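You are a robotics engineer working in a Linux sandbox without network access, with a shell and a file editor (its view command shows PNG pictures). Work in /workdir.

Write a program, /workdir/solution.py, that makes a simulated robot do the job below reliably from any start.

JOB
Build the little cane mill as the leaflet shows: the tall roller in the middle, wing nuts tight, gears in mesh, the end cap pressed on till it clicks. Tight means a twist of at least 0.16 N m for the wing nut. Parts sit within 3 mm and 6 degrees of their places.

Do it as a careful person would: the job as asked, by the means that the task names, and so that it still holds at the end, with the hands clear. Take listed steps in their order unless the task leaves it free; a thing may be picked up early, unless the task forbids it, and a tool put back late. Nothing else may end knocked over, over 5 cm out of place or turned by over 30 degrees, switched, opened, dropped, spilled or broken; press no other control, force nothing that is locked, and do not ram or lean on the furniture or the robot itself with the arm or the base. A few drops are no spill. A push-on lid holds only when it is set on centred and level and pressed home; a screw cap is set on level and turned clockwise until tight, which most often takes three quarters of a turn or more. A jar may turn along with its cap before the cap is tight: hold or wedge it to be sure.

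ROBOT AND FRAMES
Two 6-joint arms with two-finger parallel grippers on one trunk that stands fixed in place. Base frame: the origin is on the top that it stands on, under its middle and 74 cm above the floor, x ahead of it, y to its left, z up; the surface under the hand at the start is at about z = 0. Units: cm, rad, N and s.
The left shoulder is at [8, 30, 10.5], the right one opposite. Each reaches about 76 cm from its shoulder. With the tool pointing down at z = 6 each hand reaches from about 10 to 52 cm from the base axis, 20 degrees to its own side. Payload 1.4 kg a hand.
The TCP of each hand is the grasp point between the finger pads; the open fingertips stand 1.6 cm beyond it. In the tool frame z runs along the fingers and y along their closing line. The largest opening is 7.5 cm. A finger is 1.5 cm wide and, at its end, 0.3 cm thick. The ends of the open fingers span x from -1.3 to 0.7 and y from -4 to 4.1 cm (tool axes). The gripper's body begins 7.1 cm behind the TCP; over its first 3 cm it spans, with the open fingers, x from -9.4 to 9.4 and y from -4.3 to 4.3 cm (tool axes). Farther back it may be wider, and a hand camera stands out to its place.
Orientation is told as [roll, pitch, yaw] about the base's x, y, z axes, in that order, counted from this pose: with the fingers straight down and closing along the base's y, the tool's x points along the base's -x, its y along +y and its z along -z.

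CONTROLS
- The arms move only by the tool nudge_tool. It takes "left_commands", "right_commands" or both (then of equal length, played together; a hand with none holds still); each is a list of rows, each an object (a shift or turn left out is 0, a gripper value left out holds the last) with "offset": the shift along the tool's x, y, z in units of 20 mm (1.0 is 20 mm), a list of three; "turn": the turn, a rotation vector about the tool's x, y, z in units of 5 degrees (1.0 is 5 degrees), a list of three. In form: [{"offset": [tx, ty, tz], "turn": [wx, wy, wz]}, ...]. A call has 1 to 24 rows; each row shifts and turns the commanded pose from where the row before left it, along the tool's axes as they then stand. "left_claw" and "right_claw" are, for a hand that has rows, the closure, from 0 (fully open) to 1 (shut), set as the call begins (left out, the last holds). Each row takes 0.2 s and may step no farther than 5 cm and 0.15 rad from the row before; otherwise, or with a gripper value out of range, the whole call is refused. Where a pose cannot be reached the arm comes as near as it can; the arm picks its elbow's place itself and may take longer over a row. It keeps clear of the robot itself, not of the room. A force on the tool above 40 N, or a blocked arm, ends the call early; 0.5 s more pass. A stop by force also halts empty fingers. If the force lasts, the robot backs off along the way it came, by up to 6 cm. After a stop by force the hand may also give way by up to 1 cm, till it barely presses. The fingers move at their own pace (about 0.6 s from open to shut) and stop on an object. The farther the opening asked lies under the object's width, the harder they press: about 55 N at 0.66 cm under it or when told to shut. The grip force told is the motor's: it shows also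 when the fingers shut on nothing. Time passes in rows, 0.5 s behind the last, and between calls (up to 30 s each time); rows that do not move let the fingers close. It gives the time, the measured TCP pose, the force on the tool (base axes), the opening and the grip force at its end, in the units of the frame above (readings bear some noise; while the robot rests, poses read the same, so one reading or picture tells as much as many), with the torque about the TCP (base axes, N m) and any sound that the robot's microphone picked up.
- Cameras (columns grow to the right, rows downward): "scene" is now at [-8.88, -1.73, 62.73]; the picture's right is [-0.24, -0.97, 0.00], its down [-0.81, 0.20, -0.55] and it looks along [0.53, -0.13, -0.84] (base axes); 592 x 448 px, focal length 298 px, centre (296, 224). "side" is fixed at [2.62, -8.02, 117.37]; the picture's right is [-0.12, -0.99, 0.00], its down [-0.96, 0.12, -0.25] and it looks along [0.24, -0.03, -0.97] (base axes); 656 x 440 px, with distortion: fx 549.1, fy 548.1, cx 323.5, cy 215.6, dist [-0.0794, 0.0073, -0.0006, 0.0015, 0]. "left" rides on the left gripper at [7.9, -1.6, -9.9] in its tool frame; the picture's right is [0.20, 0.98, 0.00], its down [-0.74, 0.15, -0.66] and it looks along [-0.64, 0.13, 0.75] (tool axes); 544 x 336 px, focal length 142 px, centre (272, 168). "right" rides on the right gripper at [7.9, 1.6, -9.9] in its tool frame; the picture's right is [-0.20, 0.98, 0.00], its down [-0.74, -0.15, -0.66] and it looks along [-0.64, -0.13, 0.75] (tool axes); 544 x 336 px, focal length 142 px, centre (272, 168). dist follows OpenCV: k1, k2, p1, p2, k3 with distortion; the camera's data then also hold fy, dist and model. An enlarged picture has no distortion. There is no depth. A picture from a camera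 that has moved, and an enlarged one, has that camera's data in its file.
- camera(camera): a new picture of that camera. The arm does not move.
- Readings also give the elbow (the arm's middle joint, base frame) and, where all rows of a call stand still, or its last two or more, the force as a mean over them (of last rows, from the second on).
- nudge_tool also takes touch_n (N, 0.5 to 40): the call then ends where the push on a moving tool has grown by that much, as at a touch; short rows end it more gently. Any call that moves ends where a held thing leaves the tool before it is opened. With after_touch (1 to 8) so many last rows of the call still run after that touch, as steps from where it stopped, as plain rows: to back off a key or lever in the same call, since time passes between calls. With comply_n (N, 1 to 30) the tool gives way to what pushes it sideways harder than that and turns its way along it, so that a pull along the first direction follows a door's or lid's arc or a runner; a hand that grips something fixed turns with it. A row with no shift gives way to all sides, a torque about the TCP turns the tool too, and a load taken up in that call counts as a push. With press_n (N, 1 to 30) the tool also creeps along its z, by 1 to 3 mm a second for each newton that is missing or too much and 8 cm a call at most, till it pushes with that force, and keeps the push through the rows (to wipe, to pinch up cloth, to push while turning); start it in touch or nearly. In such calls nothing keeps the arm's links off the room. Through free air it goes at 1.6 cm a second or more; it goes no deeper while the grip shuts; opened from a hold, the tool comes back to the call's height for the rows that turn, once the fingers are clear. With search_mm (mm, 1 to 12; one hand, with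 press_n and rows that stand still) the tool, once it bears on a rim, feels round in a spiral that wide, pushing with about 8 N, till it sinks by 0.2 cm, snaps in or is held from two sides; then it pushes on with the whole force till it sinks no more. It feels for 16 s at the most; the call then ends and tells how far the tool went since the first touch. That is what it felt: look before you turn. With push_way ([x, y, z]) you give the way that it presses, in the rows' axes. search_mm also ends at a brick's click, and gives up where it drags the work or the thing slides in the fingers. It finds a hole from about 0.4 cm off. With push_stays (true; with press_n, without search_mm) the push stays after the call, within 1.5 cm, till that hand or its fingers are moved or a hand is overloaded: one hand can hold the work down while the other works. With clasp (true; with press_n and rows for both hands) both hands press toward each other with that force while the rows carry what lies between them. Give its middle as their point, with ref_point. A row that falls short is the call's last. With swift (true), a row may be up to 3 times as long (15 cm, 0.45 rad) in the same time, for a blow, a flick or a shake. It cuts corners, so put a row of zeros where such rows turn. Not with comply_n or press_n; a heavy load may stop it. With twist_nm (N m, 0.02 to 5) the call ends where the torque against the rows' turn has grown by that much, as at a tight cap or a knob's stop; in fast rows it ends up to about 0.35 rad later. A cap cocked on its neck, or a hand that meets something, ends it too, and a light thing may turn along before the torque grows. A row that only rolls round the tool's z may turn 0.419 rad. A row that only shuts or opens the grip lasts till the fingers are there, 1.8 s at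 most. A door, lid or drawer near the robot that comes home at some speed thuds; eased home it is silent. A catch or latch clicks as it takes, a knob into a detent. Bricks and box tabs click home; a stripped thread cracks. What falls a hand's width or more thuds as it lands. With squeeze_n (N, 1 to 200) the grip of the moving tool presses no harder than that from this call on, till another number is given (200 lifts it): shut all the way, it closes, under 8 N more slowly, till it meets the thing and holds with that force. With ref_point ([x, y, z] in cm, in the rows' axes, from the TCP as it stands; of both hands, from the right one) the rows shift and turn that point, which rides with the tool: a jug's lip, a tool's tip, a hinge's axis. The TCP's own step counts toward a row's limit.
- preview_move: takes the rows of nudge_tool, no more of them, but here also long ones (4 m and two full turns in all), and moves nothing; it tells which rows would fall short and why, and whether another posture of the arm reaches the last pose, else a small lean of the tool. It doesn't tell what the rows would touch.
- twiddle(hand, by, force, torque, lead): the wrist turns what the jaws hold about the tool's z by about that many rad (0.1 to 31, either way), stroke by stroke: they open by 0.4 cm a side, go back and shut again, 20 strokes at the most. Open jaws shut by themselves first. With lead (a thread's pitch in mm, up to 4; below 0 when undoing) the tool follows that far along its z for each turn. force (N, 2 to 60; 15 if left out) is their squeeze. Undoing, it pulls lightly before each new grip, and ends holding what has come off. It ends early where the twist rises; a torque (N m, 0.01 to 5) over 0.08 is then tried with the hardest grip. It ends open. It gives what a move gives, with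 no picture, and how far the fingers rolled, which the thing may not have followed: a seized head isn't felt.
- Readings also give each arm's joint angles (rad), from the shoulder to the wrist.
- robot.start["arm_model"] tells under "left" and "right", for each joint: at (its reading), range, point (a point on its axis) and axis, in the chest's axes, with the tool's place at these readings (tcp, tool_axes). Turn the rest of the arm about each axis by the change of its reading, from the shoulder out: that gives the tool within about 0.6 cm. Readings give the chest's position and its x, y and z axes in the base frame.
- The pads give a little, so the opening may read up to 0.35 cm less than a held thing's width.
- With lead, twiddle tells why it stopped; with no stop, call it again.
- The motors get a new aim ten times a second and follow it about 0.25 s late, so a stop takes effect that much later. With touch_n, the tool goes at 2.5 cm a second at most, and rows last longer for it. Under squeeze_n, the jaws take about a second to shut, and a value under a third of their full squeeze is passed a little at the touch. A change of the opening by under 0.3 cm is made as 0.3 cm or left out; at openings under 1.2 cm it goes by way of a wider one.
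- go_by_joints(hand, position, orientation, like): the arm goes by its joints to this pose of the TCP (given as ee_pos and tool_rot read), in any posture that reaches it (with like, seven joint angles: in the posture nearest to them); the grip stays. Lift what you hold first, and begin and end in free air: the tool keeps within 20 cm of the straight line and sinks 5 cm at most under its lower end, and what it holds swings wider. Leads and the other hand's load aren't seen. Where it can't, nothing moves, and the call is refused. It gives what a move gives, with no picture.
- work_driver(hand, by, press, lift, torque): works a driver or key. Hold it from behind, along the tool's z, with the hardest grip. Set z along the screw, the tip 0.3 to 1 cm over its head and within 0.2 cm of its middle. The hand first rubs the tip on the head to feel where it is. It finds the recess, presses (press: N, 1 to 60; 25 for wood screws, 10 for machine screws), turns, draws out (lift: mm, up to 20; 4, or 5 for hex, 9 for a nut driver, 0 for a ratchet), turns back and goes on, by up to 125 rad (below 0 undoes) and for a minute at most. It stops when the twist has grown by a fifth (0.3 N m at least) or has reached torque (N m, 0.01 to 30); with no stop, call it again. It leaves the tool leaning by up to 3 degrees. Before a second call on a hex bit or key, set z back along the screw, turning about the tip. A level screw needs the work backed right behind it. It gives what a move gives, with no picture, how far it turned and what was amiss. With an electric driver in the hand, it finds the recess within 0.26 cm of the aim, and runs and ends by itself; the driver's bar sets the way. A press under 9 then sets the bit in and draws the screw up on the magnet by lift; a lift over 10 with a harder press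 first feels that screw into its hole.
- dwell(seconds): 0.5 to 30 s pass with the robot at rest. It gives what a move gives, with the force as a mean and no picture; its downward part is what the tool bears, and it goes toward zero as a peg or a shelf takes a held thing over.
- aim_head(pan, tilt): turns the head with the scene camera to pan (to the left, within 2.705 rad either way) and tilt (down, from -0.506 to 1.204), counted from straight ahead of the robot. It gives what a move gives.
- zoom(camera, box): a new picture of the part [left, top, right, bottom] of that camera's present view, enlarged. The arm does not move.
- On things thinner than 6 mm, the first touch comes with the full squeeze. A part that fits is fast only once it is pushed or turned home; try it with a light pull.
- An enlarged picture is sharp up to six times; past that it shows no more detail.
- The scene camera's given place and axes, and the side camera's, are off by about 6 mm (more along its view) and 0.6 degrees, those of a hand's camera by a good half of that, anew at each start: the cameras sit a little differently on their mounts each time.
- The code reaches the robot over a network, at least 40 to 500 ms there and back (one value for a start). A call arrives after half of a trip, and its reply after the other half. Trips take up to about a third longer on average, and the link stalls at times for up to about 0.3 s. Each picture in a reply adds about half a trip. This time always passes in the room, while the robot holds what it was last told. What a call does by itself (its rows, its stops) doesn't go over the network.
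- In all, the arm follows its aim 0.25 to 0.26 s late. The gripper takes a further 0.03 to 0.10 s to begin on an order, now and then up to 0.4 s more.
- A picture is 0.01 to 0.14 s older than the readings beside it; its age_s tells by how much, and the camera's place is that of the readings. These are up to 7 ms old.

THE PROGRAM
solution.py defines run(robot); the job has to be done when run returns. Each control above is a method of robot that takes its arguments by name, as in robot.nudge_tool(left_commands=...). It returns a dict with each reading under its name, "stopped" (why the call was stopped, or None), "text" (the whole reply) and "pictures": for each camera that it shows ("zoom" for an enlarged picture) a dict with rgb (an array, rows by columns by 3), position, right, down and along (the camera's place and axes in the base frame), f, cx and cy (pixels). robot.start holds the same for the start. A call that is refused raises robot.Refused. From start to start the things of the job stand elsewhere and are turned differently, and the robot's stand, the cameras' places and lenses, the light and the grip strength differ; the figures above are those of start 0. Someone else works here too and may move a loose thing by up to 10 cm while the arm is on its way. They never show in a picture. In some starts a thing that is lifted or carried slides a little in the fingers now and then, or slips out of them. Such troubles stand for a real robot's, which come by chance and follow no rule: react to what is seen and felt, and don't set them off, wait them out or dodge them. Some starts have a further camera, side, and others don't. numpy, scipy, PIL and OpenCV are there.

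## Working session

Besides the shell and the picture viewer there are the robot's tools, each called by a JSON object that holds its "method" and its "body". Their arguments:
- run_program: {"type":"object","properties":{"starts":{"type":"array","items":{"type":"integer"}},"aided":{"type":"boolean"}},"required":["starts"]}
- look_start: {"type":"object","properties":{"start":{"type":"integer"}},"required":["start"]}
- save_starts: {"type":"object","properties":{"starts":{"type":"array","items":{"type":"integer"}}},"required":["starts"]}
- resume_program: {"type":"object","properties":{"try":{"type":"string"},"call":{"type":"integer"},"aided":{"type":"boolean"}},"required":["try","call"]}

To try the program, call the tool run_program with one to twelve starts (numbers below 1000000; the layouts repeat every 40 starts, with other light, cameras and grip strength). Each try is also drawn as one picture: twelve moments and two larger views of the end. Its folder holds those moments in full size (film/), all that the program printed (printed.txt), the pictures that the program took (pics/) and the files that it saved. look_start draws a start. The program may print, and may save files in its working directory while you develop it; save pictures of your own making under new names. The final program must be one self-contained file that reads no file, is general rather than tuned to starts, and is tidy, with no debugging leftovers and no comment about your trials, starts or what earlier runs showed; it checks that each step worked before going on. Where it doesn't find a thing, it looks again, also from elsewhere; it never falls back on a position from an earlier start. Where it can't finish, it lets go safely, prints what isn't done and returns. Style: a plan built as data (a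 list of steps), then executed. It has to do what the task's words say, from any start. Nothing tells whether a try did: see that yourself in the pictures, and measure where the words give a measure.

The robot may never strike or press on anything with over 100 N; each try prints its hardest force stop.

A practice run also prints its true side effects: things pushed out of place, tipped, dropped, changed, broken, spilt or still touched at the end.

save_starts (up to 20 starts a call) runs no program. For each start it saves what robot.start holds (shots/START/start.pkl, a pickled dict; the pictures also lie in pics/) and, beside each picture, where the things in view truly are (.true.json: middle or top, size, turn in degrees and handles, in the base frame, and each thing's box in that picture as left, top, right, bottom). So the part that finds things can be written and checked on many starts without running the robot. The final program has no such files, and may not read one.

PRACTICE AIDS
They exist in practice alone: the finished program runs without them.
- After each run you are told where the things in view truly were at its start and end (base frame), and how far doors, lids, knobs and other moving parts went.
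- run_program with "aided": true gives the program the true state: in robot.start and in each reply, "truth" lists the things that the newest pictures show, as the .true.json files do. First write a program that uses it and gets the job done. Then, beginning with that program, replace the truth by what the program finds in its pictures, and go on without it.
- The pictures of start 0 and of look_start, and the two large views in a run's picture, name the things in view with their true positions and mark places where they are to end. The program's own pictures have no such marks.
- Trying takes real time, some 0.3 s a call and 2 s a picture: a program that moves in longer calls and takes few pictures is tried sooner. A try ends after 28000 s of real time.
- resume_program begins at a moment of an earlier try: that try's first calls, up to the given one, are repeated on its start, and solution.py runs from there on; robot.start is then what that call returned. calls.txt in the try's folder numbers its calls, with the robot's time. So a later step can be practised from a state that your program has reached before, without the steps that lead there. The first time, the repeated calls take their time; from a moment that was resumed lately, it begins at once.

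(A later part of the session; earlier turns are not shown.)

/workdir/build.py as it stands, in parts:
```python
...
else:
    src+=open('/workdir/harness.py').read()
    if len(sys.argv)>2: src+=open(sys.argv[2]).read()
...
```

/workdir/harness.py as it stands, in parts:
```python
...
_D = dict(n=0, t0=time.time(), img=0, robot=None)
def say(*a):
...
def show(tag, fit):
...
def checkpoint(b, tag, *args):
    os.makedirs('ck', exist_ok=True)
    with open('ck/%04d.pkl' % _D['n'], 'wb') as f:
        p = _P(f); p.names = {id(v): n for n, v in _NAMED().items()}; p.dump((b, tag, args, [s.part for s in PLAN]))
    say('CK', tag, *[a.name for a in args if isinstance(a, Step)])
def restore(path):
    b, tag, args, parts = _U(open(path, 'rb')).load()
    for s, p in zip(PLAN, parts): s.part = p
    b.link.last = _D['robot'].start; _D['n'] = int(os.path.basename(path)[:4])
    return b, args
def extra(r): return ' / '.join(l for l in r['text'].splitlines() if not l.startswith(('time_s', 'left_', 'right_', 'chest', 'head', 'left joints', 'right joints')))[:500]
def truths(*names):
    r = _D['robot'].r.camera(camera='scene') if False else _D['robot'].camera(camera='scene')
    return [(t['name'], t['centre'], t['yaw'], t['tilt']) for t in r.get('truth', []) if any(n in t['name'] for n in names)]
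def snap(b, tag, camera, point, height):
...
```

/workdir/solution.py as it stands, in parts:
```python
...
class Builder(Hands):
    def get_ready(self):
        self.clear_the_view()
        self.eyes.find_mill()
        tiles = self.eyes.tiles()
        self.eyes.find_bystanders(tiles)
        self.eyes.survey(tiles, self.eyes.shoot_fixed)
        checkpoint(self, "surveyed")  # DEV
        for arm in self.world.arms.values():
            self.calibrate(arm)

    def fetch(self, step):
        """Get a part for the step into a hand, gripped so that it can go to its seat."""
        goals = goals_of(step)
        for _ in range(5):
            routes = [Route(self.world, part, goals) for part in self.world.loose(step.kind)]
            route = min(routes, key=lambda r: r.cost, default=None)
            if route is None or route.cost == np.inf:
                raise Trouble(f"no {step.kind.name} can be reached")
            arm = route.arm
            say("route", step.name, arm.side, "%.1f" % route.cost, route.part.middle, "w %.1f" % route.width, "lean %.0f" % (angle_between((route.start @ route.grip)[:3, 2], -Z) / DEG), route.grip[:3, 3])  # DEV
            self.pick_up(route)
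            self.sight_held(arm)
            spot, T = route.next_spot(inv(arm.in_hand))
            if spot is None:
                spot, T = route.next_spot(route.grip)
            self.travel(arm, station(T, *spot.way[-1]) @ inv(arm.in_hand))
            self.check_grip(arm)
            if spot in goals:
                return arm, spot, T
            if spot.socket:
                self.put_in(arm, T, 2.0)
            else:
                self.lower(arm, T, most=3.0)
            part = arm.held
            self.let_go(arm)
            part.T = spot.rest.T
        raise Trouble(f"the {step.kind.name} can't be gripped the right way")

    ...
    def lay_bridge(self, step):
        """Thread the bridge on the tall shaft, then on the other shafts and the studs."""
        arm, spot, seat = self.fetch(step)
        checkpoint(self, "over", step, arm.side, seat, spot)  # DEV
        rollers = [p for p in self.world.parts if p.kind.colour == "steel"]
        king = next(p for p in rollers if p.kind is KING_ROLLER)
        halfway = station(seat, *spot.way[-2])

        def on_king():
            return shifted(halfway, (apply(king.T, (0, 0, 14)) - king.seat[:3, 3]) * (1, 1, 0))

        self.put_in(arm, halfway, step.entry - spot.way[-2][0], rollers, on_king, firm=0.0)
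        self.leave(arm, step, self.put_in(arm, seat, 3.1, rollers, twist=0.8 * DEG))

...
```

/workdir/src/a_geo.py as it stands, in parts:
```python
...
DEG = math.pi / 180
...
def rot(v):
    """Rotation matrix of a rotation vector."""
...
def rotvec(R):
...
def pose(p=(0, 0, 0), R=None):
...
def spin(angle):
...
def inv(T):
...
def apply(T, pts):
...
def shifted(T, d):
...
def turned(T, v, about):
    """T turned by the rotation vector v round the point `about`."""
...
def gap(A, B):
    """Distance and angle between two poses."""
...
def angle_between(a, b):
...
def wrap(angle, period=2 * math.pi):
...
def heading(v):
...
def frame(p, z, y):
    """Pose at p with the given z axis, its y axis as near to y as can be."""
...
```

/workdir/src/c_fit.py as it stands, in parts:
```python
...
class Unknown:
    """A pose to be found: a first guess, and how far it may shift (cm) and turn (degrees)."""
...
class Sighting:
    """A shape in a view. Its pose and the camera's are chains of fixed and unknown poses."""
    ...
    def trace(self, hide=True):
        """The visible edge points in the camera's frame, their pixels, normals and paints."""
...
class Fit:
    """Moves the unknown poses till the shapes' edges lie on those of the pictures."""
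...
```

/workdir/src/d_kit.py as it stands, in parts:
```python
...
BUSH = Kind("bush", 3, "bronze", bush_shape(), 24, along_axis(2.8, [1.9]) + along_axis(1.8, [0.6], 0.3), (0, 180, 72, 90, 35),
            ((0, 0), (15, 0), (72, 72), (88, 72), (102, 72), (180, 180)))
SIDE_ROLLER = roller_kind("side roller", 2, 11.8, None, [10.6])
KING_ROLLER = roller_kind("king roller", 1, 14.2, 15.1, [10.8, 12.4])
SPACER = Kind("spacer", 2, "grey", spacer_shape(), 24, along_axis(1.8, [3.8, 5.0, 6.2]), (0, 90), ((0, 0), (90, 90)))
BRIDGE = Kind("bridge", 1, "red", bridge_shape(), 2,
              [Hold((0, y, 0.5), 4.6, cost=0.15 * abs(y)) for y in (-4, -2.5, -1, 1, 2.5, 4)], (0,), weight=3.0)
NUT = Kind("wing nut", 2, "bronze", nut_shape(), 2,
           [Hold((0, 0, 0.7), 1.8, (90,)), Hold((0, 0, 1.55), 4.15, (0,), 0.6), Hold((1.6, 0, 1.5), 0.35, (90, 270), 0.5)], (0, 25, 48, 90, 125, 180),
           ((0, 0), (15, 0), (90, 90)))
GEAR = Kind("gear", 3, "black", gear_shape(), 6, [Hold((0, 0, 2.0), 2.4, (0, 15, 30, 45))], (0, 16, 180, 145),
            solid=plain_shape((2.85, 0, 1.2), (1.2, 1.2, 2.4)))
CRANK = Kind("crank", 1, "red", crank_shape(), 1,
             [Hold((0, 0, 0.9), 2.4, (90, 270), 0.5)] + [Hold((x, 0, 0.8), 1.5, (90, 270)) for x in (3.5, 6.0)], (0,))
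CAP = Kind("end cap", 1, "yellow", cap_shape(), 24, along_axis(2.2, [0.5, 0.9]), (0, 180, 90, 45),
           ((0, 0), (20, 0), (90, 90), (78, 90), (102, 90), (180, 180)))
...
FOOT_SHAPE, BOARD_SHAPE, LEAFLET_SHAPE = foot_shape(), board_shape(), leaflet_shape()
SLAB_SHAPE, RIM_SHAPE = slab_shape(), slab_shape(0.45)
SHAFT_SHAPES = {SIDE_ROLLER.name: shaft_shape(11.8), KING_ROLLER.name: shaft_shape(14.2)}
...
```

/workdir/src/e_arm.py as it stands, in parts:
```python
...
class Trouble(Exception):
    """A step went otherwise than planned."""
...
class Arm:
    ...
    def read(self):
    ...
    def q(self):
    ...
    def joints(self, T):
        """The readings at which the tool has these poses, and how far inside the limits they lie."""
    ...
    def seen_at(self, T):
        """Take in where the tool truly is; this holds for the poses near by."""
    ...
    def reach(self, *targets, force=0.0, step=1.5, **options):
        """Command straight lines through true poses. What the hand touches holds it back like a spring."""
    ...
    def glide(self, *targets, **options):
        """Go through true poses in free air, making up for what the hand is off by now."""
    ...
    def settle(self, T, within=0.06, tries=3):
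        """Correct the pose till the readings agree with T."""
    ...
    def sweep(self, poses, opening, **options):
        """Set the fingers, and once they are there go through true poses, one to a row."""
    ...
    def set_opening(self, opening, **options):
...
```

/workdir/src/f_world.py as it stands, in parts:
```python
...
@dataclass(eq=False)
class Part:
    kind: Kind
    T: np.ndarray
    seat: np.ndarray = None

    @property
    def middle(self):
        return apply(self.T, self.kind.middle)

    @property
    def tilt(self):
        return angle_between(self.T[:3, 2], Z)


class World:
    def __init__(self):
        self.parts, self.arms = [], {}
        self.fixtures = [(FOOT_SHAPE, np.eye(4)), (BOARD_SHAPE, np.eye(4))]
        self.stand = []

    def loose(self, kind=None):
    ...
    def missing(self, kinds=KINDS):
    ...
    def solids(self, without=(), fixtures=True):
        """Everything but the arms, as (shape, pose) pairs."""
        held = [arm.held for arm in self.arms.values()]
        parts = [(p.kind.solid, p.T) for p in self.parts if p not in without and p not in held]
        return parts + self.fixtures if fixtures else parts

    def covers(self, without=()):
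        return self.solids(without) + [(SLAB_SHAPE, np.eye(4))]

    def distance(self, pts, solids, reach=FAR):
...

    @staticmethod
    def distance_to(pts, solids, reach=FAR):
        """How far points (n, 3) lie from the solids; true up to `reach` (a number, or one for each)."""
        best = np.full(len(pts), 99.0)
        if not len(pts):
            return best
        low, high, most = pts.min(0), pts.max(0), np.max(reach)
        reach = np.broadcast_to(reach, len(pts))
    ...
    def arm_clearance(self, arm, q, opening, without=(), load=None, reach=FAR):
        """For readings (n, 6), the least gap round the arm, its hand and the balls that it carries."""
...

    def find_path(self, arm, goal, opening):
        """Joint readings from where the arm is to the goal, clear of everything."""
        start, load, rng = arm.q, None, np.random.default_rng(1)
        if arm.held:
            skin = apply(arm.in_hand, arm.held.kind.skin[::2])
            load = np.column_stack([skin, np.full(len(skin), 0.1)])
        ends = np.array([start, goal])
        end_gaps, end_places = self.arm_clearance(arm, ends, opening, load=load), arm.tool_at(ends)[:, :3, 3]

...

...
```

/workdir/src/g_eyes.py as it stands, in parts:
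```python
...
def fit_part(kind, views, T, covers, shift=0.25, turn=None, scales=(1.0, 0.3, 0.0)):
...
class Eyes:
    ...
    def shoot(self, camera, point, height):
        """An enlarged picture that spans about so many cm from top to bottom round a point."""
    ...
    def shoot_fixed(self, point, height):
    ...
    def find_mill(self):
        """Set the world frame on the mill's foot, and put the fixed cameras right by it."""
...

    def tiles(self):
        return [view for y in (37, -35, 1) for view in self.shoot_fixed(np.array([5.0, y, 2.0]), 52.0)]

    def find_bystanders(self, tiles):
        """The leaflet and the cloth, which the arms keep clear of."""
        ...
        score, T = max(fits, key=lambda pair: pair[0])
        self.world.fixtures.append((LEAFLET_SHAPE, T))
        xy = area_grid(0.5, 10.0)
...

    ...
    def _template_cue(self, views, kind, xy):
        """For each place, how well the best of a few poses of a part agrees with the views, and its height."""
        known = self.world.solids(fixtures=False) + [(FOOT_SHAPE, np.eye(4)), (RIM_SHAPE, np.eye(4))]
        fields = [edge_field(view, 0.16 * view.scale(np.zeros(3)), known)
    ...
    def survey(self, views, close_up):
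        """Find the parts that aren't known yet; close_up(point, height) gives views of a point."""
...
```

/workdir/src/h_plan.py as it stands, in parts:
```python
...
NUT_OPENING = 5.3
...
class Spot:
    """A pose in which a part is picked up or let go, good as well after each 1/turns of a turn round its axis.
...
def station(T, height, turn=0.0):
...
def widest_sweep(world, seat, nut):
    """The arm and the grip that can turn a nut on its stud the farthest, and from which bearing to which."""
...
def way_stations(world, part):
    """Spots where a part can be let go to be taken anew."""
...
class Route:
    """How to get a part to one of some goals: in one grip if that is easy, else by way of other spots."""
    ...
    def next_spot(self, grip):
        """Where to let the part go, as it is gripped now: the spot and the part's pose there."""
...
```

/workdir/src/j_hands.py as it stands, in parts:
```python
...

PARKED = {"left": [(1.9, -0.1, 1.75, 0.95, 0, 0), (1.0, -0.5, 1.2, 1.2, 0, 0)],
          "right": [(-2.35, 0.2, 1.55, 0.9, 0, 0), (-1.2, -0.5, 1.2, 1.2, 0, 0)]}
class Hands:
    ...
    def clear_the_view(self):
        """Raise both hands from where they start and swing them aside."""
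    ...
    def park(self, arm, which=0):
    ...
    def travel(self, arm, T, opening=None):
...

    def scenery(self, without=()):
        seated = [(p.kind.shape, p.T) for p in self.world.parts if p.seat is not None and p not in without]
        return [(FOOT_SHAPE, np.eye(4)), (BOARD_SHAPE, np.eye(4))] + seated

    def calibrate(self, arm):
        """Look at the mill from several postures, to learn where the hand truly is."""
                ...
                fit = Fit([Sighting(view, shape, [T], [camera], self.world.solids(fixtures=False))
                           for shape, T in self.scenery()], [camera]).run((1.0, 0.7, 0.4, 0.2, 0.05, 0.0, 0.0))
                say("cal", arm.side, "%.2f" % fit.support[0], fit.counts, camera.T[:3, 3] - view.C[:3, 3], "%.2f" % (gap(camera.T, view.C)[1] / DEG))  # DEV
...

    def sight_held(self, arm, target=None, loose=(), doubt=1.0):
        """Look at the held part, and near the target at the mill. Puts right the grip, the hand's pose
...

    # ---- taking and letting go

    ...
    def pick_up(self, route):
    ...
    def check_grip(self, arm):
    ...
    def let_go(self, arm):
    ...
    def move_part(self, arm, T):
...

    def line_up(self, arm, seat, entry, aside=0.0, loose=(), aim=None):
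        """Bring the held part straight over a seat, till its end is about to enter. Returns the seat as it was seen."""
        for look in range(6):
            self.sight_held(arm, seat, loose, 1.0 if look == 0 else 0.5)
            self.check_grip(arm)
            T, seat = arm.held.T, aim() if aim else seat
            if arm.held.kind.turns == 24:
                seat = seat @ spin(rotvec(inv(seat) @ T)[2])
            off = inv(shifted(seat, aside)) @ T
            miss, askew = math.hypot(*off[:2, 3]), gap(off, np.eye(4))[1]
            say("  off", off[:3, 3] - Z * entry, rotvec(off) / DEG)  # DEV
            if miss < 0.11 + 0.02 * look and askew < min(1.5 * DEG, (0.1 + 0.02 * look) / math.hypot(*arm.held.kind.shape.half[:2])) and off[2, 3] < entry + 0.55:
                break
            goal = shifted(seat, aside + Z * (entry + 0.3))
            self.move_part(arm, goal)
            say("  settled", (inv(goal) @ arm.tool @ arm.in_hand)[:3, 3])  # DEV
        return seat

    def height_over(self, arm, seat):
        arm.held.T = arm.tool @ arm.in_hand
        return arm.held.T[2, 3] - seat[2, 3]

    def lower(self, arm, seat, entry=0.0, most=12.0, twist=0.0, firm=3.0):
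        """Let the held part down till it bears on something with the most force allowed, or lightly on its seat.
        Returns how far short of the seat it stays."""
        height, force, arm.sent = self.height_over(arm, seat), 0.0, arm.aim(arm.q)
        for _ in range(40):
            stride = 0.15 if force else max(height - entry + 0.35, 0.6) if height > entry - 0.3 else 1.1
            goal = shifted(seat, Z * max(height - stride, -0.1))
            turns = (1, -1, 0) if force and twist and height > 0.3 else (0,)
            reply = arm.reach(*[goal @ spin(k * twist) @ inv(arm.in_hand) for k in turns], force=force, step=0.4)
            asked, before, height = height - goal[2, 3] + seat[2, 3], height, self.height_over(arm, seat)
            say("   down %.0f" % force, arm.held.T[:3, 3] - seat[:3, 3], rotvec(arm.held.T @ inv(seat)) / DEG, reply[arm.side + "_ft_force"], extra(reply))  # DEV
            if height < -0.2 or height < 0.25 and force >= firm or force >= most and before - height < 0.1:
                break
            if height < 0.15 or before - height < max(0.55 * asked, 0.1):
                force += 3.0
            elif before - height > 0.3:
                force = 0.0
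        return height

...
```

View /workdir/tmp/a.png

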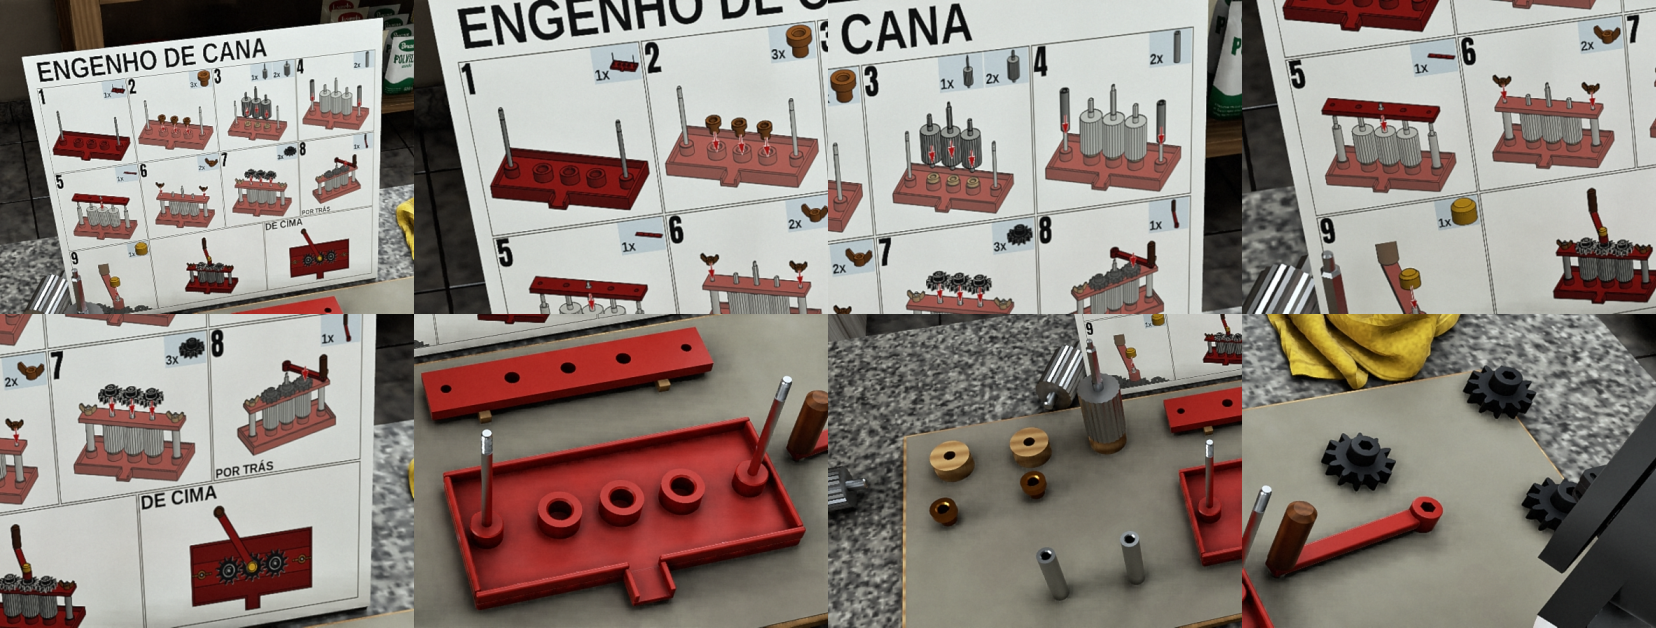

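```bash
cd /workdir && cp -r src tmp/src_old && python3 - <<'EOF'
s=open('src/f_world.py').read()
s=s.replace('''class Part:
    kind: Kind
    T: np.ndarray
    seat: np.ndarray = None
''','''class Part:
    """A part at T. Once it is built in it has a seat, and may be known by a finer shape than its kind's."""
    kind: Kind
    T: np.ndarray
    seat: np.ndarray = None
    detail: Shape = None
''')
s=s.replace('''        self.parts, self.arms = [], {}
        self.fixtures = [(FOOT_SHAPE, np.eye(4)), (BOARD_SHAPE, np.eye(4))]
        self.stand = []
''','''        self.parts, self.arms, self.mill = [], {}, np.eye(4)
        self.bystanders, self.stand = [(BOARD_SHAPE, np.eye(4))], []

    def move_mill(self, T):
        for part in self.seated():
            part.T, part.seat = T @ inv(self.mill) @ part.T, T @ inv(self.mill) @ part.seat
        self.mill = T

    def seated(self, *kinds):
        return [p for p in self.parts if p.seat is not None and (not kinds or p.kind in kinds)]

    def seated_at(self, seat, *kinds):
        return min(self.seated(*kinds), key=lambda p: np.linalg.norm(p.seat[:2, 3] - seat[:2, 3]))
''')
s=s.replace("return parts + self.fixtures if fixtures else parts","return parts + [(FOOT_SHAPE, self.mill)] + self.bystanders if fixtures else parts")
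open('src/f_world.py','w').write(s)

s=open('src/g_eyes.py').read()
s=s.replace("self.world.fixtures.append","self.world.bystanders.append")
s=s.replace("[(FOOT_SHAPE, np.eye(4)), (RIM_SHAPE, np.eye(4))]","[(FOOT_SHAPE, self.world.mill), (RIM_SHAPE, np.eye(4))]")
s=s.replace('''    def tiles(self):''','''    def check_mill(self, spread=0.3):
        """See whether the foot has shifted on the board."""
        world = self.world
        mill = Unknown(world.mill, [spread, spread, 0.01], [0.01, 0.01, 4 * spread])
        covers = world.solids(fixtures=False)
        fit = Fit([Sighting(view, FOOT_SHAPE, [mill], covers=covers) for view in self.shoot_fixed(world.mill[:3, 3] + 3 * Z, 26.0)],
                  [mill]).run((1.0, 0.5, 0.2, 0.0, 0.0))
        far, turn = gap(mill.T, world.mill)
        say("mill %.2f" % fit.score, fit.counts, mill.T[:3, 3], "%.2f" % (heading(mill.T[:3, 0]) / DEG))  # DEV
        if fit.score > 0.3 and sum(fit.counts) > 150 and far + 10 * turn > 0.2:
            world.move_mill(mill.T)

    def find_flats(self, roller):
        """See how the six-sided end of a seated roller is turned."""
        shape = roller.detail = SHAFT_SHAPES[roller.kind.name]
        views, covers = self.shoot_fixed(apply(roller.seat, shape.centre), 8.0), self.world.covers([roller])
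        tried = []
        for turn in range(0, 60, 10):
            place = Unknown(roller.seat @ spin(turn * DEG), [0.1, 0.1, 0.04], [0.01, 0.01, 4.0])
            cameras = [Unknown(view.C, 0.05, 0.001) for view in views]
            fit = Fit([Sighting(view, shape, [place], [camera], covers, pitch=1.0) for view, camera in zip(views, cameras)],
                      [place] + cameras).run((1.0, 0.3, 0.0, 0.0))
            tried.append((fit.score, rotvec(inv(roller.seat) @ place.T)[2], fit))
        score, turn, fit = max(tried, key=lambda entry: entry[0])
        roller.T = roller.seat = roller.seat @ spin(turn)
        say("flats", ["%.0f:%.2f" % (t[1] / DEG, t[0]) for t in tried], "-> %.1f" % (wrap(heading(roller.T[:3, 0]), 60 * DEG) / DEG), fit.counts)  # DEV
        show("flats", fit)  # DEV
        return heading(roller.T[:3, 0])

    def check_parts(self):
        """Look again at the loose parts, and forget those that aren't where they were."""
        for part in self.world.loose():
            views = self.shoot_fixed(part.middle, 2 * part.kind.shape.radius + 6)
            fit, T = fit_part(part.kind, views, part.T, self.world.covers([part]), 0.15, 2.0)
            say("   still", part.kind.name, "%.2f" % fit.score, fit.counts, apply(T, part.kind.middle) - part.middle)  # DEV
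            if sum(fit.counts) > 60 and fit.score < 0.3:
                self.world.parts.remove(part)

    def tiles(self):''')
open('src/g_eyes.py','w').write(s)
EOF
cat > src/i_steps.py <<'EOF'


# ---------------------------------------------------------------- the plan


@dataclass(eq=False)
class Step:
    """What to do with a part: its seat on the foot, its heading there (degrees), and the heights over
    the seat at which it may catch on its way down."""
    name: str
    skill: str
    kind: Kind
    seat: tuple
    ledges: tuple = ()
    heading: float = 0.0


PLAN = [
    Step("put in the middle bush", "slip_on", BUSH, (0, 0, 1.1), (1.4,)),
    Step("put in the right bush", "slip_on", BUSH, (0, -5, 1.1), (1.4,)),
    Step("put in the left bush", "slip_on", BUSH, (0, 5, 1.1), (1.4,)),
    Step("put in the tall roller", "slip_on", KING_ROLLER, (0, 0, 1.4), (2.0,)),
    Step("put in the right roller", "slip_on", SIDE_ROLLER, (0, -5, 1.4), (2.0,)),
    Step("put in the left roller", "slip_on", SIDE_ROLLER, (0, 5, 1.4), (2.0,)),
    Step("put on the right spacer", "slip_on", SPACER, (0, -10.8, 2.55), (10.35,)),
    Step("put on the left spacer", "slip_on", SPACER, (0, 10.8, 2.55), (10.35,)),
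    Step("put on the bridge", "lay_bridge", BRIDGE, (0, 0, 10.05), (6.45, 5.55, 3.15, 2.85)),
    Step("start the right wing nut", "screw_on", NUT, (0, -10.8, 11.1), (1.8, 0.8)),
    Step("tighten the right wing nut", "tighten", NUT, (0, -10.8, 11.1)),
    Step("start the left wing nut", "screw_on", NUT, (0, 10.8, 11.1), (1.8, 0.8)),
    Step("tighten the left wing nut", "tighten", NUT, (0, 10.8, 11.1)),
    Step("put on the middle gear", "key_on", GEAR, (0, 0, 11.1), (5.4, 4.5)),
    Step("mesh the right gear", "key_on", GEAR, (0, -5, 11.1), (2.1, 1.2), 15),
    Step("mesh the left gear", "key_on", GEAR, (0, 5, 11.1), (2.1, 1.2), 15),
    Step("put on the crank", "key_on", CRANK, (0, 0, 13.5), (3.0, 2.1), 30),
    Step("set on the end cap", "slip_on", CAP, (0, 0, 15.6), (0.9,)),
    Step("press the end cap home", "press_home", CAP, (0, 0, 15.3)),
]
HOVER = 1.0
THREAD_PITCH, TIGHT = 0.125, 0.34
EOF
python3 - <<'EOF'
s=open('/workdir/src/j_hands.py').read()
a=s.index("    def scenery("); b=s.index("    def calibrate(")
s=s[:a]+'''    def scenery(self, without=()):
        return [(FOOT_SHAPE, self.world.mill)] + [(p.detail or p.kind.shape, p.T) for p in self.world.seated() if p not in without]

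'''+s[b:]
s=s.replace('''                           for shape, T in self.scenery()], [camera])''','''                           for shape, T in self.scenery() + [(BOARD_SHAPE, np.eye(4))]], [camera])''')
a=s.index("    def sight_held("); b=s.index("    # ---- taking and letting go")
s=s[:a]+'''    def fit_scene(self, arm, views, part, place, at_mill, loose=(), doubt=1.0):
        """Fit a part's place (in the hand if it is held), at the mill also the hand's pose and those of the parts
        that sit loosely there. Returns how well the hand's camera sees the part and the mill."""
        tool, covers = Unknown(arm.tool, 0.25 * doubt, 0.4 * doubt), self.world.covers([part])
        links, solid = ([tool, place], arm.tool @ place.T) if part is arm.held else ([place], place.T)
        fixed = {view: Unknown(view.C, 0.1 if at_mill else 0.04, 0.001) for view in views if view.camera != arm.side}
        eyes = {view: [fixed[view]] if view in fixed else [tool, arm.mount] for view in views}
        wobbly = [Unknown(p.seat, 0.03, [0.7, 0.7, 2.0]) for p in loose]
        scenery = [(shape, T, T) for shape, T in self.scenery([part, *loose])]
        scenery += [(p.detail or p.kind.shape, p.T, unknown) for p, unknown in zip(loose, wobbly)]
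        around = [Sighting(view, shape, [link], eyes[view], [c for c in covers if c[1] is not T] + [(part.kind.solid, solid)], 300)
                  for view in views for shape, T, link in scenery if at_mill]
        around = [s for s in around if len(s.trace()[1]) > 15]
        itself = [Sighting(view, part.kind.shape, links, eyes[view], covers) for view in views]
        for group, unknown in ((around, tool), (itself, place)):
            if any(s.view not in fixed for s in group):
                Fit([s for s in group if s.view not in fixed], [unknown]).run((1.0, 0.4, 0.1))
        fit = Fit(itself + around, [tool, place, *fixed.values(), *wobbly]).run((0.15, 0.0, 0.0))
        seen = [fit.score_of([s for s in group if s.view not in fixed]) for group in (itself, around)]
        say("held" if part is arm.held else "seen", part.kind.name, np.round(seen, 2), np.round(fit.support[:len(itself)], 2), fit.counts[:len(itself)], "place", (place.T @ pose(part.kind.middle) - place.guess @ pose(part.kind.middle))[:3, 3], rotvec(inv(place.guess) @ place.T) / DEG, "tool", tool.T[:3, 3] - arm.tool[:3, 3], "%.1f" % (gap(tool.T, arm.tool)[1] / DEG))  # DEV
        show("held", fit)  # DEV
        if seen[1] > CLEAR:
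            arm.seen_at(tool.T)
            for p, unknown in zip(loose, wobbly):
                p.T = unknown.T
        return seen

    def sight_held(self, arm, at_mill=False, loose=(), doubt=1.0):
        """Look at the held part, to put right how it lies in the hand."""
        self.check_grip(arm)
        part, kind = arm.held, arm.held.kind
        T, size = arm.tool @ arm.in_hand, min(kind.shape.radius, 6.0)
        end, middle = T[:3, 3], apply(T, kind.middle)
        spans = [(end, 6.0), ((end + middle) / 2, 12 + 2 * size)] if at_mill else [(middle, 2 * size + 3)]
        views = [self.eyes.shoot(arm.side, *span) for span in spans] + self.eyes.shoot_fixed(middle, 2 * kind.shape.radius + 8)
        for wider in (doubt, 2.0, 4.0):
            grip = Unknown(arm.in_hand, 0.15 * wider, 3.0 * wider, about=(0, 0, 0.5))
            seen = self.fit_scene(arm, views, part, grip, at_mill, loose, min(wider, 2.5))
            if min(seen[:1 + at_mill]) > CLEAR:
                arm.in_hand = grip.T
                part.T = arm.tool @ arm.in_hand
                return
        raise Trouble(f"the {kind.name} in the hand can't be made out")

    def sight_seated(self, arm, part, turn=2.0):
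        """Look at a part in the mill. Returns its pose as seen, or None."""
        size = part.kind.shape.radius
        views = [self.eyes.shoot(arm.side, part.middle, 2 * min(size, 6.0) + 8)] + self.eyes.shoot_fixed(part.middle, 2 * size + 8)
        for wider in (1.0, 3.0):
            place = Unknown(part.T, 0.12 * wider, [1.5 * wider, 1.5 * wider, turn * wider], about=part.middle)
            if self.fit_scene(arm, views, part, place, True, doubt=min(wider, 2.0))[0] > CLEAR:
                return place.T
        return None

'''+s[b:]
s=s.replace('''PARKED = {''','''CLEAR = 0.22
PARKED = {''')
a=s.index("    def line_up(")
s=s[:a]+'''    def line_up(self, arm, seat, entry, aside=0.0, loose=(), aim=None):
        """Bring the held part straight over a seat, till its end is about to enter. Returns the seat as it was seen."""
        kind = arm.held.kind
        for look in range(6):
            self.sight_held(arm, True, loose, 1.0 if look == 0 else 0.5)
            T, seat = arm.held.T, aim() if aim else seat
            if kind.turns == 24:
                seat = seat @ spin(rotvec(inv(seat) @ T)[2])
            off, allowed = inv(shifted(seat, aside)) @ T, 0.11 + 0.02 * look
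            say("  off", off[:3, 3] - Z * entry, rotvec(off) / DEG)  # DEV
            tilt, turn = angle_between(off[:3, 2], Z), abs(rotvec(off)[2])
            true = tilt < min(1.5 * DEG, allowed / kind.shape.half[:2].max()) and turn < (allowed / 12 if kind is BRIDGE else 3 * DEG)
            if math.hypot(*off[:2, 3]) < allowed and true and off[2, 3] < entry + 0.55:
                break
            self.move_part(arm, shifted(seat, aside + Z * (entry + 0.3)))
        return seat

    def height_over(self, arm, seat):
        arm.held.T = arm.tool @ arm.in_hand
        return arm.held.T[2, 3] - seat[2, 3]

    def lower(self, arm, seat, ledges=(), most=12.0, twist=0.0, firm=3.0):
        """Let the held part down till it bears on something with the most force allowed, or lightly on its seat.
        Returns how far short of the seat it stays."""
        height, force, arm.sent = self.height_over(arm, seat), 0.0, arm.aim(arm.q)
        for _ in range(40):
            stride = 0.15 if force else min([1.2] + [max(height - ledge + 0.35, 0.5) for ledge in ledges if height > ledge - 0.2])
            goal = shifted(seat, Z * max(height - stride, -0.1))
            turns = np.array([1, -1, 0]) * twist * min(force / 3, 3) if force and twist and height > 0.3 else (0,)
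            reply = arm.reach(*[goal @ spin(turn) @ inv(arm.in_hand) for turn in turns], force=force, step=0.4)
            asked, before, height = height - goal[2, 3] + seat[2, 3], height, self.height_over(arm, seat)
            say("   down %.0f" % force, arm.held.T[:3, 3] - seat[:3, 3], rotvec(arm.held.T @ inv(seat)) / DEG, reply[arm.side + "_ft_force"], extra(reply))  # DEV
            self.check_grip(arm)
            if height < -0.2 or height < 0.25 and force >= firm or force >= most and before - height < 0.1:
                break
            if height < 0.15 or before - height < max(0.55 * asked, 0.1):
                force += 3.0
            elif before - height > 0.3:
                force = 0.0
        return height

    def put_in(self, arm, seat, ledges, loose=(), aim=None, **how):
        """Line the held part up and lower it into its seat; where it catches, lift it and try a little aside."""
        for attempt in range(6):
            aside = 0.17 * (attempt > 1) * rot(Z * attempt * 2.4) @ X
            seen = self.line_up(arm, seat, ledges[0], aside, loose, aim)
            checkpoint(self, "lined", arm.side, seen, ledges)  # DEV
            if self.lower(arm, shifted(seen, aside), ledges, **how) < 0.3:
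                return seen
            arm.reach(shifted(arm.tool, Z * (ledges[0] + 0.8 - self.height_over(arm, seat))), step=0.5)
        raise Trouble(f"the {arm.held.kind.name} doesn't go in")

    def set_down(self, arm, spot, T):
        """Let the held part go at a spot on its way."""
        part = arm.held
        if spot.socket:
            self.put_in(arm, T, (2.0,))
        else:
            self.lower(arm, T, most=3.0)
        self.let_go(arm)
        part.T = spot.rest.T

    def rise(self, arm):
        """Draw the hand and what it holds straight up, out of whatever it is in."""
        for _ in range(8):
            load = self.world.load_of(arm)
            goal = shifted(arm.tool, Z * 1.6)
            if self.world.arm_clearance(arm, arm.q[None], arm.opening, load=load)[0] > 0.4 or arm.joints(goal)[1] < 0:
                return
            arm.glide(goal, step=0.6)
'''
open('/workdir/src/j_hands.py','w').write(s)

s=open('/workdir/src/f_world.py').read()
s=s.replace('''        start, load, rng = arm.q, None, np.random.default_rng(1)
        if arm.held:
            skin = apply(arm.in_hand, arm.held.kind.skin[::2])
            load = np.column_stack([skin, np.full(len(skin), 0.1)])
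''','''        start, load, rng = arm.q, self.load_of(arm), np.random.default_rng(1)
''')
s=s.replace('''    def find_path(''','''    @staticmethod
    def load_of(arm):
        """Balls round the part that an arm holds, in the tool's frame."""
        skin = apply(arm.in_hand, arm.held.kind.skin[::2]) if arm.held else np.zeros((0, 3))
        return np.column_stack([skin, np.full(len(skin), 0.1)])

    def find_path(''')
open('/workdir/src/f_world.py','w').write(s)

s=open('/workdir/src/c_fit.py').read()
s=s.replace('''    @property
    def score(self):
        return float(np.dot(self.support, self.counts) / max(sum(self.counts), 1))
''','''    def score_of(self, sightings):
        """The share of their edges that the pictures bear out."""
        counts = [count * (s in sightings) for s, count in zip(self.sightings, self.counts)]
        return float(np.dot(self.support, counts) / max(sum(counts), 1))

    @property
    def score(self):
        return self.score_of(self.sightings)
''')
open('/workdir/src/c_fit.py','w').write(s)
EOF
cat > src/k_build.py <<'EOF'


# ---------------------------------------------------------------- building the mill


def arc(start, end, step):
    """Angles from start to end, closer together at both ends."""
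    count = math.ceil(abs(end - start) / step) + 1
    speed = np.minimum(np.minimum(np.arange(count) + 1, np.arange(count, 0, -1)) / 2, 1)
    return start + (end - start) * np.cumsum(speed) / speed.sum()


class Builder(Hands):
    """The skills that the plan's steps name."""

    def seat_of(self, step):
        return self.world.mill @ pose(step.seat, rot(Z * step.heading * DEG))

    def fetch(self, step, goals):
        """Get a part for the step into a hand, gripped so that it can go to one of the goals, and bring it over that."""
        for _ in range(5):
            parts = self.world.loose(step.kind)
            in_the_way = [p for p in parts if np.linalg.norm(p.T[:2, 3] - goals[0].T[:2, 3]) < 2.0]
            route = min((Route(self.world, part, goals) for part in in_the_way or parts), key=lambda r: r.cost, default=None)
            if route is None or route.cost == np.inf:
                raise Trouble(f"no {step.kind.name} is {'within reach' if parts else 'in sight'}")
            arm = route.arm
            say("route", step.name, arm.side, "%.1f" % route.cost, route.part.middle, "tilt %.0f" % (route.part.tilt / DEG), "w %.1f" % route.width, "lean %.0f" % (angle_between((route.start @ route.grip)[:3, 2], -Z) / DEG), route.grip[:3, 3])  # DEV
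            self.pick_up(route)
            self.sight_held(arm)
            spot, T = route.next_spot(inv(arm.in_hand))
            if spot is None:
                spot, T = route.next_spot(route.grip)
            self.travel(arm, station(T, *spot.way[-1]) @ inv(arm.in_hand))
            self.check_grip(arm)
            if spot in goals:
                checkpoint(self, "over", step, arm.side, spot, T)  # DEV
                return arm, spot, T
            self.set_down(arm, spot, T)
        raise Trouble(f"the {step.kind.name} can't be gripped the right way")

    def leave(self, arm, seat):
        """Let the held part go in its seat, and see that it sits there."""
        part = arm.held
        self.let_go(arm)
        part.T = seat
        seen = self.sight_seated(arm, part)
        say("TRUE", truths(part.kind.name.split()[-1]))  # DEV
        if seen is not None and (gap(seen, seat)[0] > 0.45 or angle_between(seen[:3, 2], Z) > 7 * DEG):
            part.T = seen
            raise Trouble(f"the {part.kind.name} doesn't sit right")
        part.seat = seat

    def slip_on(self, step):
        top = step.ledges[0] + HOVER
        arm, _, seat = self.fetch(step, [Spot(self.seat_of(step), 24, ((0, 0), (top / 2, 0), (top, 0)), socket=True)])
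        self.leave(arm, self.put_in(arm, seat, step.ledges))

    def over_shaft(self, seat, roller, height):
        """The seat, moved to where the roller's shaft is seen at that height."""
        along = height - roller.seat[2, 3]
        return lambda: shifted(seat, (apply(roller.T, Z * along) - seat[:3, 3]) * (1, 1, 0))

    def lay_bridge(self, step):
        """Thread the bridge on the tall shaft, then on the other shafts and the studs."""
        pause, top = 3.7, step.ledges[0] + HOVER
        arm, spot, seat = self.fetch(step, [
            Spot(self.seat_of(step), 2, ((0, 0), (pause, 0), (pause, turn * DEG), (top, turn * DEG)), socket=True, cost=abs(turn) / 30)
            for turn in range(-60, 61, 15)])
        rollers, halfway = self.world.seated(KING_ROLLER, SIDE_ROLLER), station(seat, *spot.way[-2])
        on_king = self.over_shaft(halfway, self.world.seated_at(seat, KING_ROLLER), 15.5)
        self.put_in(arm, halfway, np.subtract(step.ledges[:2], pause), rollers, on_king, firm=0.0)
        self.leave(arm, self.put_in(arm, seat, step.ledges[2:], rollers, twist=0.5 * DEG))

    def screw_on(self, step):
        """Set a wing nut on its stud's thread and give it a first turn."""
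        entry, half = step.ledges[0] - step.ledges[1], 30 * DEG
        way = ((0, -half), (0, half), (entry + HOVER, half))
        arm, _, thread = self.fetch(step, [Spot(station(self.seat_of(step), step.ledges[1]), 24, way, socket=True)])
        self.put_in(arm, thread @ spin(half), (entry,))
        arm.reach(*[thread @ spin(turn) @ inv(arm.in_hand) for turn in arc(half, -half, 0.1)], force=3.0)
        self.leave(arm, thread @ spin(-half))

    def tighten(self, step):
        """Turn a wing nut down stroke by stroke, gripping two flats of its body or the tips of its wings."""
        seat = self.seat_of(step)
        nut = self.world.seated_at(seat, NUT)
        arm, grip, first, last = widest_sweep(self.world, seat, nut)
        height, wings = nut.T[2, 3] - seat[2, 3], heading((inv(seat) @ nut.T)[:3, 0])

        def at(bearing):
            return station(seat, max(height, 0.0), bearing) @ grip

        def bearing_now():
            middle = (first + last) / 2
            return middle + wrap(heading((inv(seat) @ arm.tool @ inv(grip))[:3, 0]) - middle)

        def next_grip():
            return max((first - (first - wings - offset * DEG) % math.pi, offset * DEG) for offset in (22.5, 90, -22.5))

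        self.travel(arm, shifted(at(next_grip()[0]), 1.2 * Z), NUT_OPENING)
        seen = self.sight_seated(arm, nut, 6.0)
        if seen is not None:
            wings = heading((inv(seat) @ seen)[:3, 0])
        for stroke in range(36):
            start, offset = next_grip()
            arm.sweep([at(bearing) for bearing in arc(bearing_now(), start, 0.3)], NUT_OPENING, swift=True)
            arm.settle(at(start), 0.2, 1)
            reply = arm.sweep([at(bearing) for bearing in arc(start, last, 0.3 if height > 0.1 else 0.16)], 0.0, swift=True, twist_nm=0.25)
            if arm.opening < 1.2:
                raise Trouble("the fingers missed the wing nut")
            while (reply["stopped"] or reply[arm.side + "_torque"][2] > 0.22) and bearing_now() > last:
                say("  stop", extra(reply), reply[arm.side + "_torque"], "%.0f" % (bearing_now() / DEG))  # DEV
                reply = arm.glide(at(bearing_now() - 9 * DEG))
                if reply[arm.side + "_torque"][2] > TIGHT:
                    break
            height -= (start - bearing_now()) * THREAD_PITCH / (2 * math.pi)
            wings = bearing_now() - offset
            nut.T = nut.seat = station(seat, max(height, 0.0), wings)
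            say("stroke %.0f..%.0f w %.2f h %.2f" % (start / DEG, bearing_now() / DEG, arm.opening, height), reply[arm.side + "_torque"], extra(reply))  # DEV
            if reply[arm.side + "_torque"][2] > TIGHT:
                arm.glide(arm.tool)
                arm.set_opening(NUT_OPENING)
                arm.glide(shifted(arm.tool, Z * 1.6))
                nut.T = nut.seat = station(seat, 0.0, wings)
                seen = self.sight_seated(arm, nut, 6.0)
                say("TRUE", truths("nut"))  # DEV
                if seen is None or seen[2, 3] < seat[2, 3] + 0.3:
                    return
                raise Trouble("the wing nut is stuck short of the bridge")
        raise Trouble("the wing nut doesn't get tight")

    def key_on(self, step):
        """Slide a gear or the crank on the flats of its shaft, and turn it to its heading before it goes all the way."""
        seat, pause, top = self.seat_of(step), 1.3, step.ledges[0] + HOVER
        roller = self.world.seated_at(seat, KING_ROLLER, SIDE_ROLLER)
        flats = self.eyes.find_flats(roller) + (30 * DEG if step.kind is CRANK else 0)
        turn = wrap(flats - heading(seat[:3, 0]), 60 * DEG)
        if roller.kind is SIDE_ROLLER:
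            neighbour = heading((inv(self.world.mill) @ self.world.seated_at(self.world.mill, GEAR).T)[:3, 0])
            meshing = wrap(turn + neighbour, 30 * DEG)
            seat, turn = seat @ spin(turn - meshing), meshing
        way = ((0, 0), (pause, 0), (pause, turn), (top, turn - 0.2), (top, turn + 0.2), (top, turn))
        sixths = range(-2, 4) if step.kind is CRANK else [0]
        goals = [Spot(seat @ spin(k * 60 * DEG), step.kind.turns, way, socket=True, cost=6.0 * (k != 0)) for k in sixths]
        arm, _, seat = self.fetch(step, goals)
        ledges = [ledge - pause for ledge in step.ledges if ledge > pause]
        aim = self.over_shaft(station(seat, pause, turn), roller, seat[2, 3] + step.ledges[0])
        entered = self.put_in(arm, aim(), ledges, [roller], aim, twist=9 * DEG, firm=0.0)
        seat = pose([*entered[:2, 3], seat[2, 3]], seat[:3, :3])
        height = max(self.height_over(arm, seat), pause)
        arm.reach(*[station(seat, height, angle) @ inv(arm.in_hand) for angle in arc(turn, 0.0, 0.1)])
        if self.lower(arm, seat, step.ledges, twist=5 * DEG) > 0.3:
            raise Trouble(f"the {step.kind.name} doesn't go down")
        roller.T = roller.seat = roller.seat @ spin(-turn)
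        roller.detail = None
        self.leave(arm, seat)

    def press_home(self, step):
        raise Trouble("not written")

    # ---- keeping track

    def get_ready(self):
        self.clear_the_view()
        self.eyes.find_mill()
        tiles = self.eyes.tiles()
        self.eyes.find_bystanders(tiles)
        self.eyes.survey(tiles, self.eyes.shoot_fixed)
        checkpoint(self, "surveyed")  # DEV
        for arm in self.world.arms.values():
            self.calibrate(arm)

    def free_hands(self):
        """Put down what the hands hold, and take them out of the way."""
        for arm in self.world.arms.values():
            if not arm.held and arm.opening < NUT_OPENING - 0.5 and self.world.arm_clearance(arm, arm.q[None], NUT_OPENING)[0] > 0:
                arm.set_opening(NUT_OPENING)
            self.rise(arm)
            if arm.held:
                self.put_aside(arm)
        for arm in self.world.arms.values():
            self.park(arm)

    def put_aside(self, arm):
        route = Route(self.world, arm.held, way_stations(self.world, arm.held))
        route.arm, route.width = arm, arm.held_width
        spot, T = route.next_spot(inv(arm.in_hand))
        self.travel(arm, station(T, *spot.way[-1]) @ inv(arm.in_hand))
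        self.set_down(arm, spot, T)

    def take_stock(self):
        self.eyes.check_mill(1.0)
        self.eyes.check_parts()
        if self.world.missing():
            self.eyes.survey(self.eyes.tiles(), self.eyes.shoot_fixed)

    def carry_out(self, step):
        for attempt in range(4):
            checkpoint(self, "step", step)  # DEV
            try:
                self.eyes.check_mill()
                return getattr(self, step.skill)(step)
            except Trouble as trouble:
                say("TROUBLE", trouble)  # DEV
                checkpoint(self, "trouble", step)  # DEV
                if attempt == 3:
                    raise
                self.free_hands()
                self.take_stock()


def run(robot):
    builder = Builder(robot)
    builder.get_ready()
    for step in PLAN:
        builder.carry_out(step)
    builder.free_hands()
EOF
python3 - <<'EOF'
s=open('/workdir/harness.py').read()
s=s.replace("p.dump((b, tag, args, [s.part for s in PLAN]))","p.dump((b, tag, args, None))")
s=s.replace("    for s, p in zip(PLAN, parts): s.part = p\n","")
s=s.replace("    return [(t['name'], t['centre'], t['yaw'], t['tilt']) for t in r.get('truth', []) if any(n in t['name'] for n in names)]","    return [(t['centre'], t['yaw'], t['tilt']) for t in r.get('truth', []) if any(n in t['name'] for n in names)]")
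s=s.replace("    r = _D['robot'].r.camera(camera='scene') if False else _D['robot'].camera(camera='scene')\n","    if not _D['robot'].start.get('truth'): return ''\n    r = _D['robot'].camera(camera='scene')\n")
s+='''def go_on(b, step):
    for s in PLAN[PLAN.index(step):]: b.carry_out(s)
    b.free_hands()
'''
open('/workdir/harness.py','w').write(s)
EOF
cat > exp/x.py <<'EOF'
def experiment(robot):
    b, (side, seat, G, a0, h) = restore('/workdir/runs/031_start20/ck/0663.pkl')
    w = b.world; w.mill = np.eye(4); w.bystanders = w.fixtures[1:]
    arm = w.arms[side]
    nut = min(w.loose(NUT), key=lambda p: np.linalg.norm(p.T[:3, 3] - seat[:3, 3])); nut.T = nut.seat = station(seat, 0, 144 * DEG)
    arm.glide(arm.tool); arm.set_opening(NUT_OPENING); arm.glide(shifted(arm.tool, Z * 1.6))
    b.sight_seated(arm, nut, 6.0)
    for s in PLAN[11:17]:
        checkpoint(b, 'step', s); b.eyes.check_mill(); getattr(b, s.skill)(s)
    checkpoint(b, 'step', PLAN[17])
EOF
python3 build.py dev exp/x.py
```

```text
2465 lines
```

{"method": "resume_program", "body": {"try": "031_start20", "call": 663, "aided": true}}

```text
start 20: the program ran to its end; ended at 1273 s after 242 calls; force stops 0; side effects: mill gear1 is still touched; picture: runs/033_start20/film.png
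truly, at the start (base frame, cm): bronze bush middle [32.7, 28.1, 2.4], turned -125.0 degrees; side roller middle [49.1, 31.4, 7.1], turned -27.0 degrees; iron gear middle [46.1, -37.2, 2.4], turned -40.0 degrees; bronze bush middle [22.7, 15.7, 2.4], turned 103.0 degrees; king roller middle [46.5, 8.0, 8.9], turned -90.0 degrees; iron gear middle [49.1, -50.8, 2.4], turned 175.0 degrees; bronze bush middle [22.8, 24.3, 2.4], turned -6.0 degrees; side roller middle [46.5, 17.0, 7.2], turned -90.0 degrees; iron gear middle [33.9, -55.4, 2.4], turned -62.0 degrees; spacer tube middle [27.0, 16.0, 5.0], turned -90.0 degrees; spacer tube middle [27.0, 8.0, 5.0], turned -90.0 degrees; bridge plate middle [47.5, -12.0, 2.5], turned -90.0 degrees; mill crank middle [32.9, -37.8, 4.7], turned 100.0 degrees; wing nut middle [17.1, -27.1, 1.1], turned -118.0 degrees; wing nut middle [25.2, -57.4, 1.1], turned 36.0 degrees; end cap middle [17.3, -47.3, 0.8], turned 128.0 degrees
truly, at the end (base frame, cm): side roller middle [32.5, -16.9, 8.5], turned -72.0 degrees; iron gear middle [32.6, -11.9, 13.5], turned 53.0 degrees; king roller middle [32.6, -11.9, 10.2], turned -73.0 degrees; iron gear middle [49.4, -50.9, 5.4], turned 157.0 degrees; side roller middle [32.6, -6.9, 8.5], turned -120.0 degrees; iron gear middle [32.5, -16.9, 13.5], turned 51.0 degrees; spacer tube middle [32.4, -1.2, 7.5], turned -120.0 degrees; spacer tube middle [32.6, -22.7, 7.5], turned -132.0 degrees; bridge plate middle [32.5, -11.9, 11.8], turned -90.0 degrees; mill crank middle [32.9, -37.8, 4.7], turned 100.0 degrees; wing nut middle [32.5, -1.2, 13.3], turned -137.0 degrees; wing nut middle [32.5, -22.8, 13.3], turned 144.0 degrees; yellow t-shirt middle [63.8, -49.6, 3.2], its own corners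 (two of the hem, then the upper outer ends) [[55.9, -50.0, 0.1], [63.1, -49.2, 0.1], [68.7, -59.4, 0.1], [58.3, -41.9, 0.1]], the middle of its top edge [72.2, -51.9, 0.5], 20% lying open; mill board middle [36.5, -12.0, 1.7], turned -90.0 degrees; mill leaflet middle [64.0, -12.0, 13.3], turned -90.0 degrees; mill foot middle [31.3, -12.0, 7.7], turned -90.0 degrees
```

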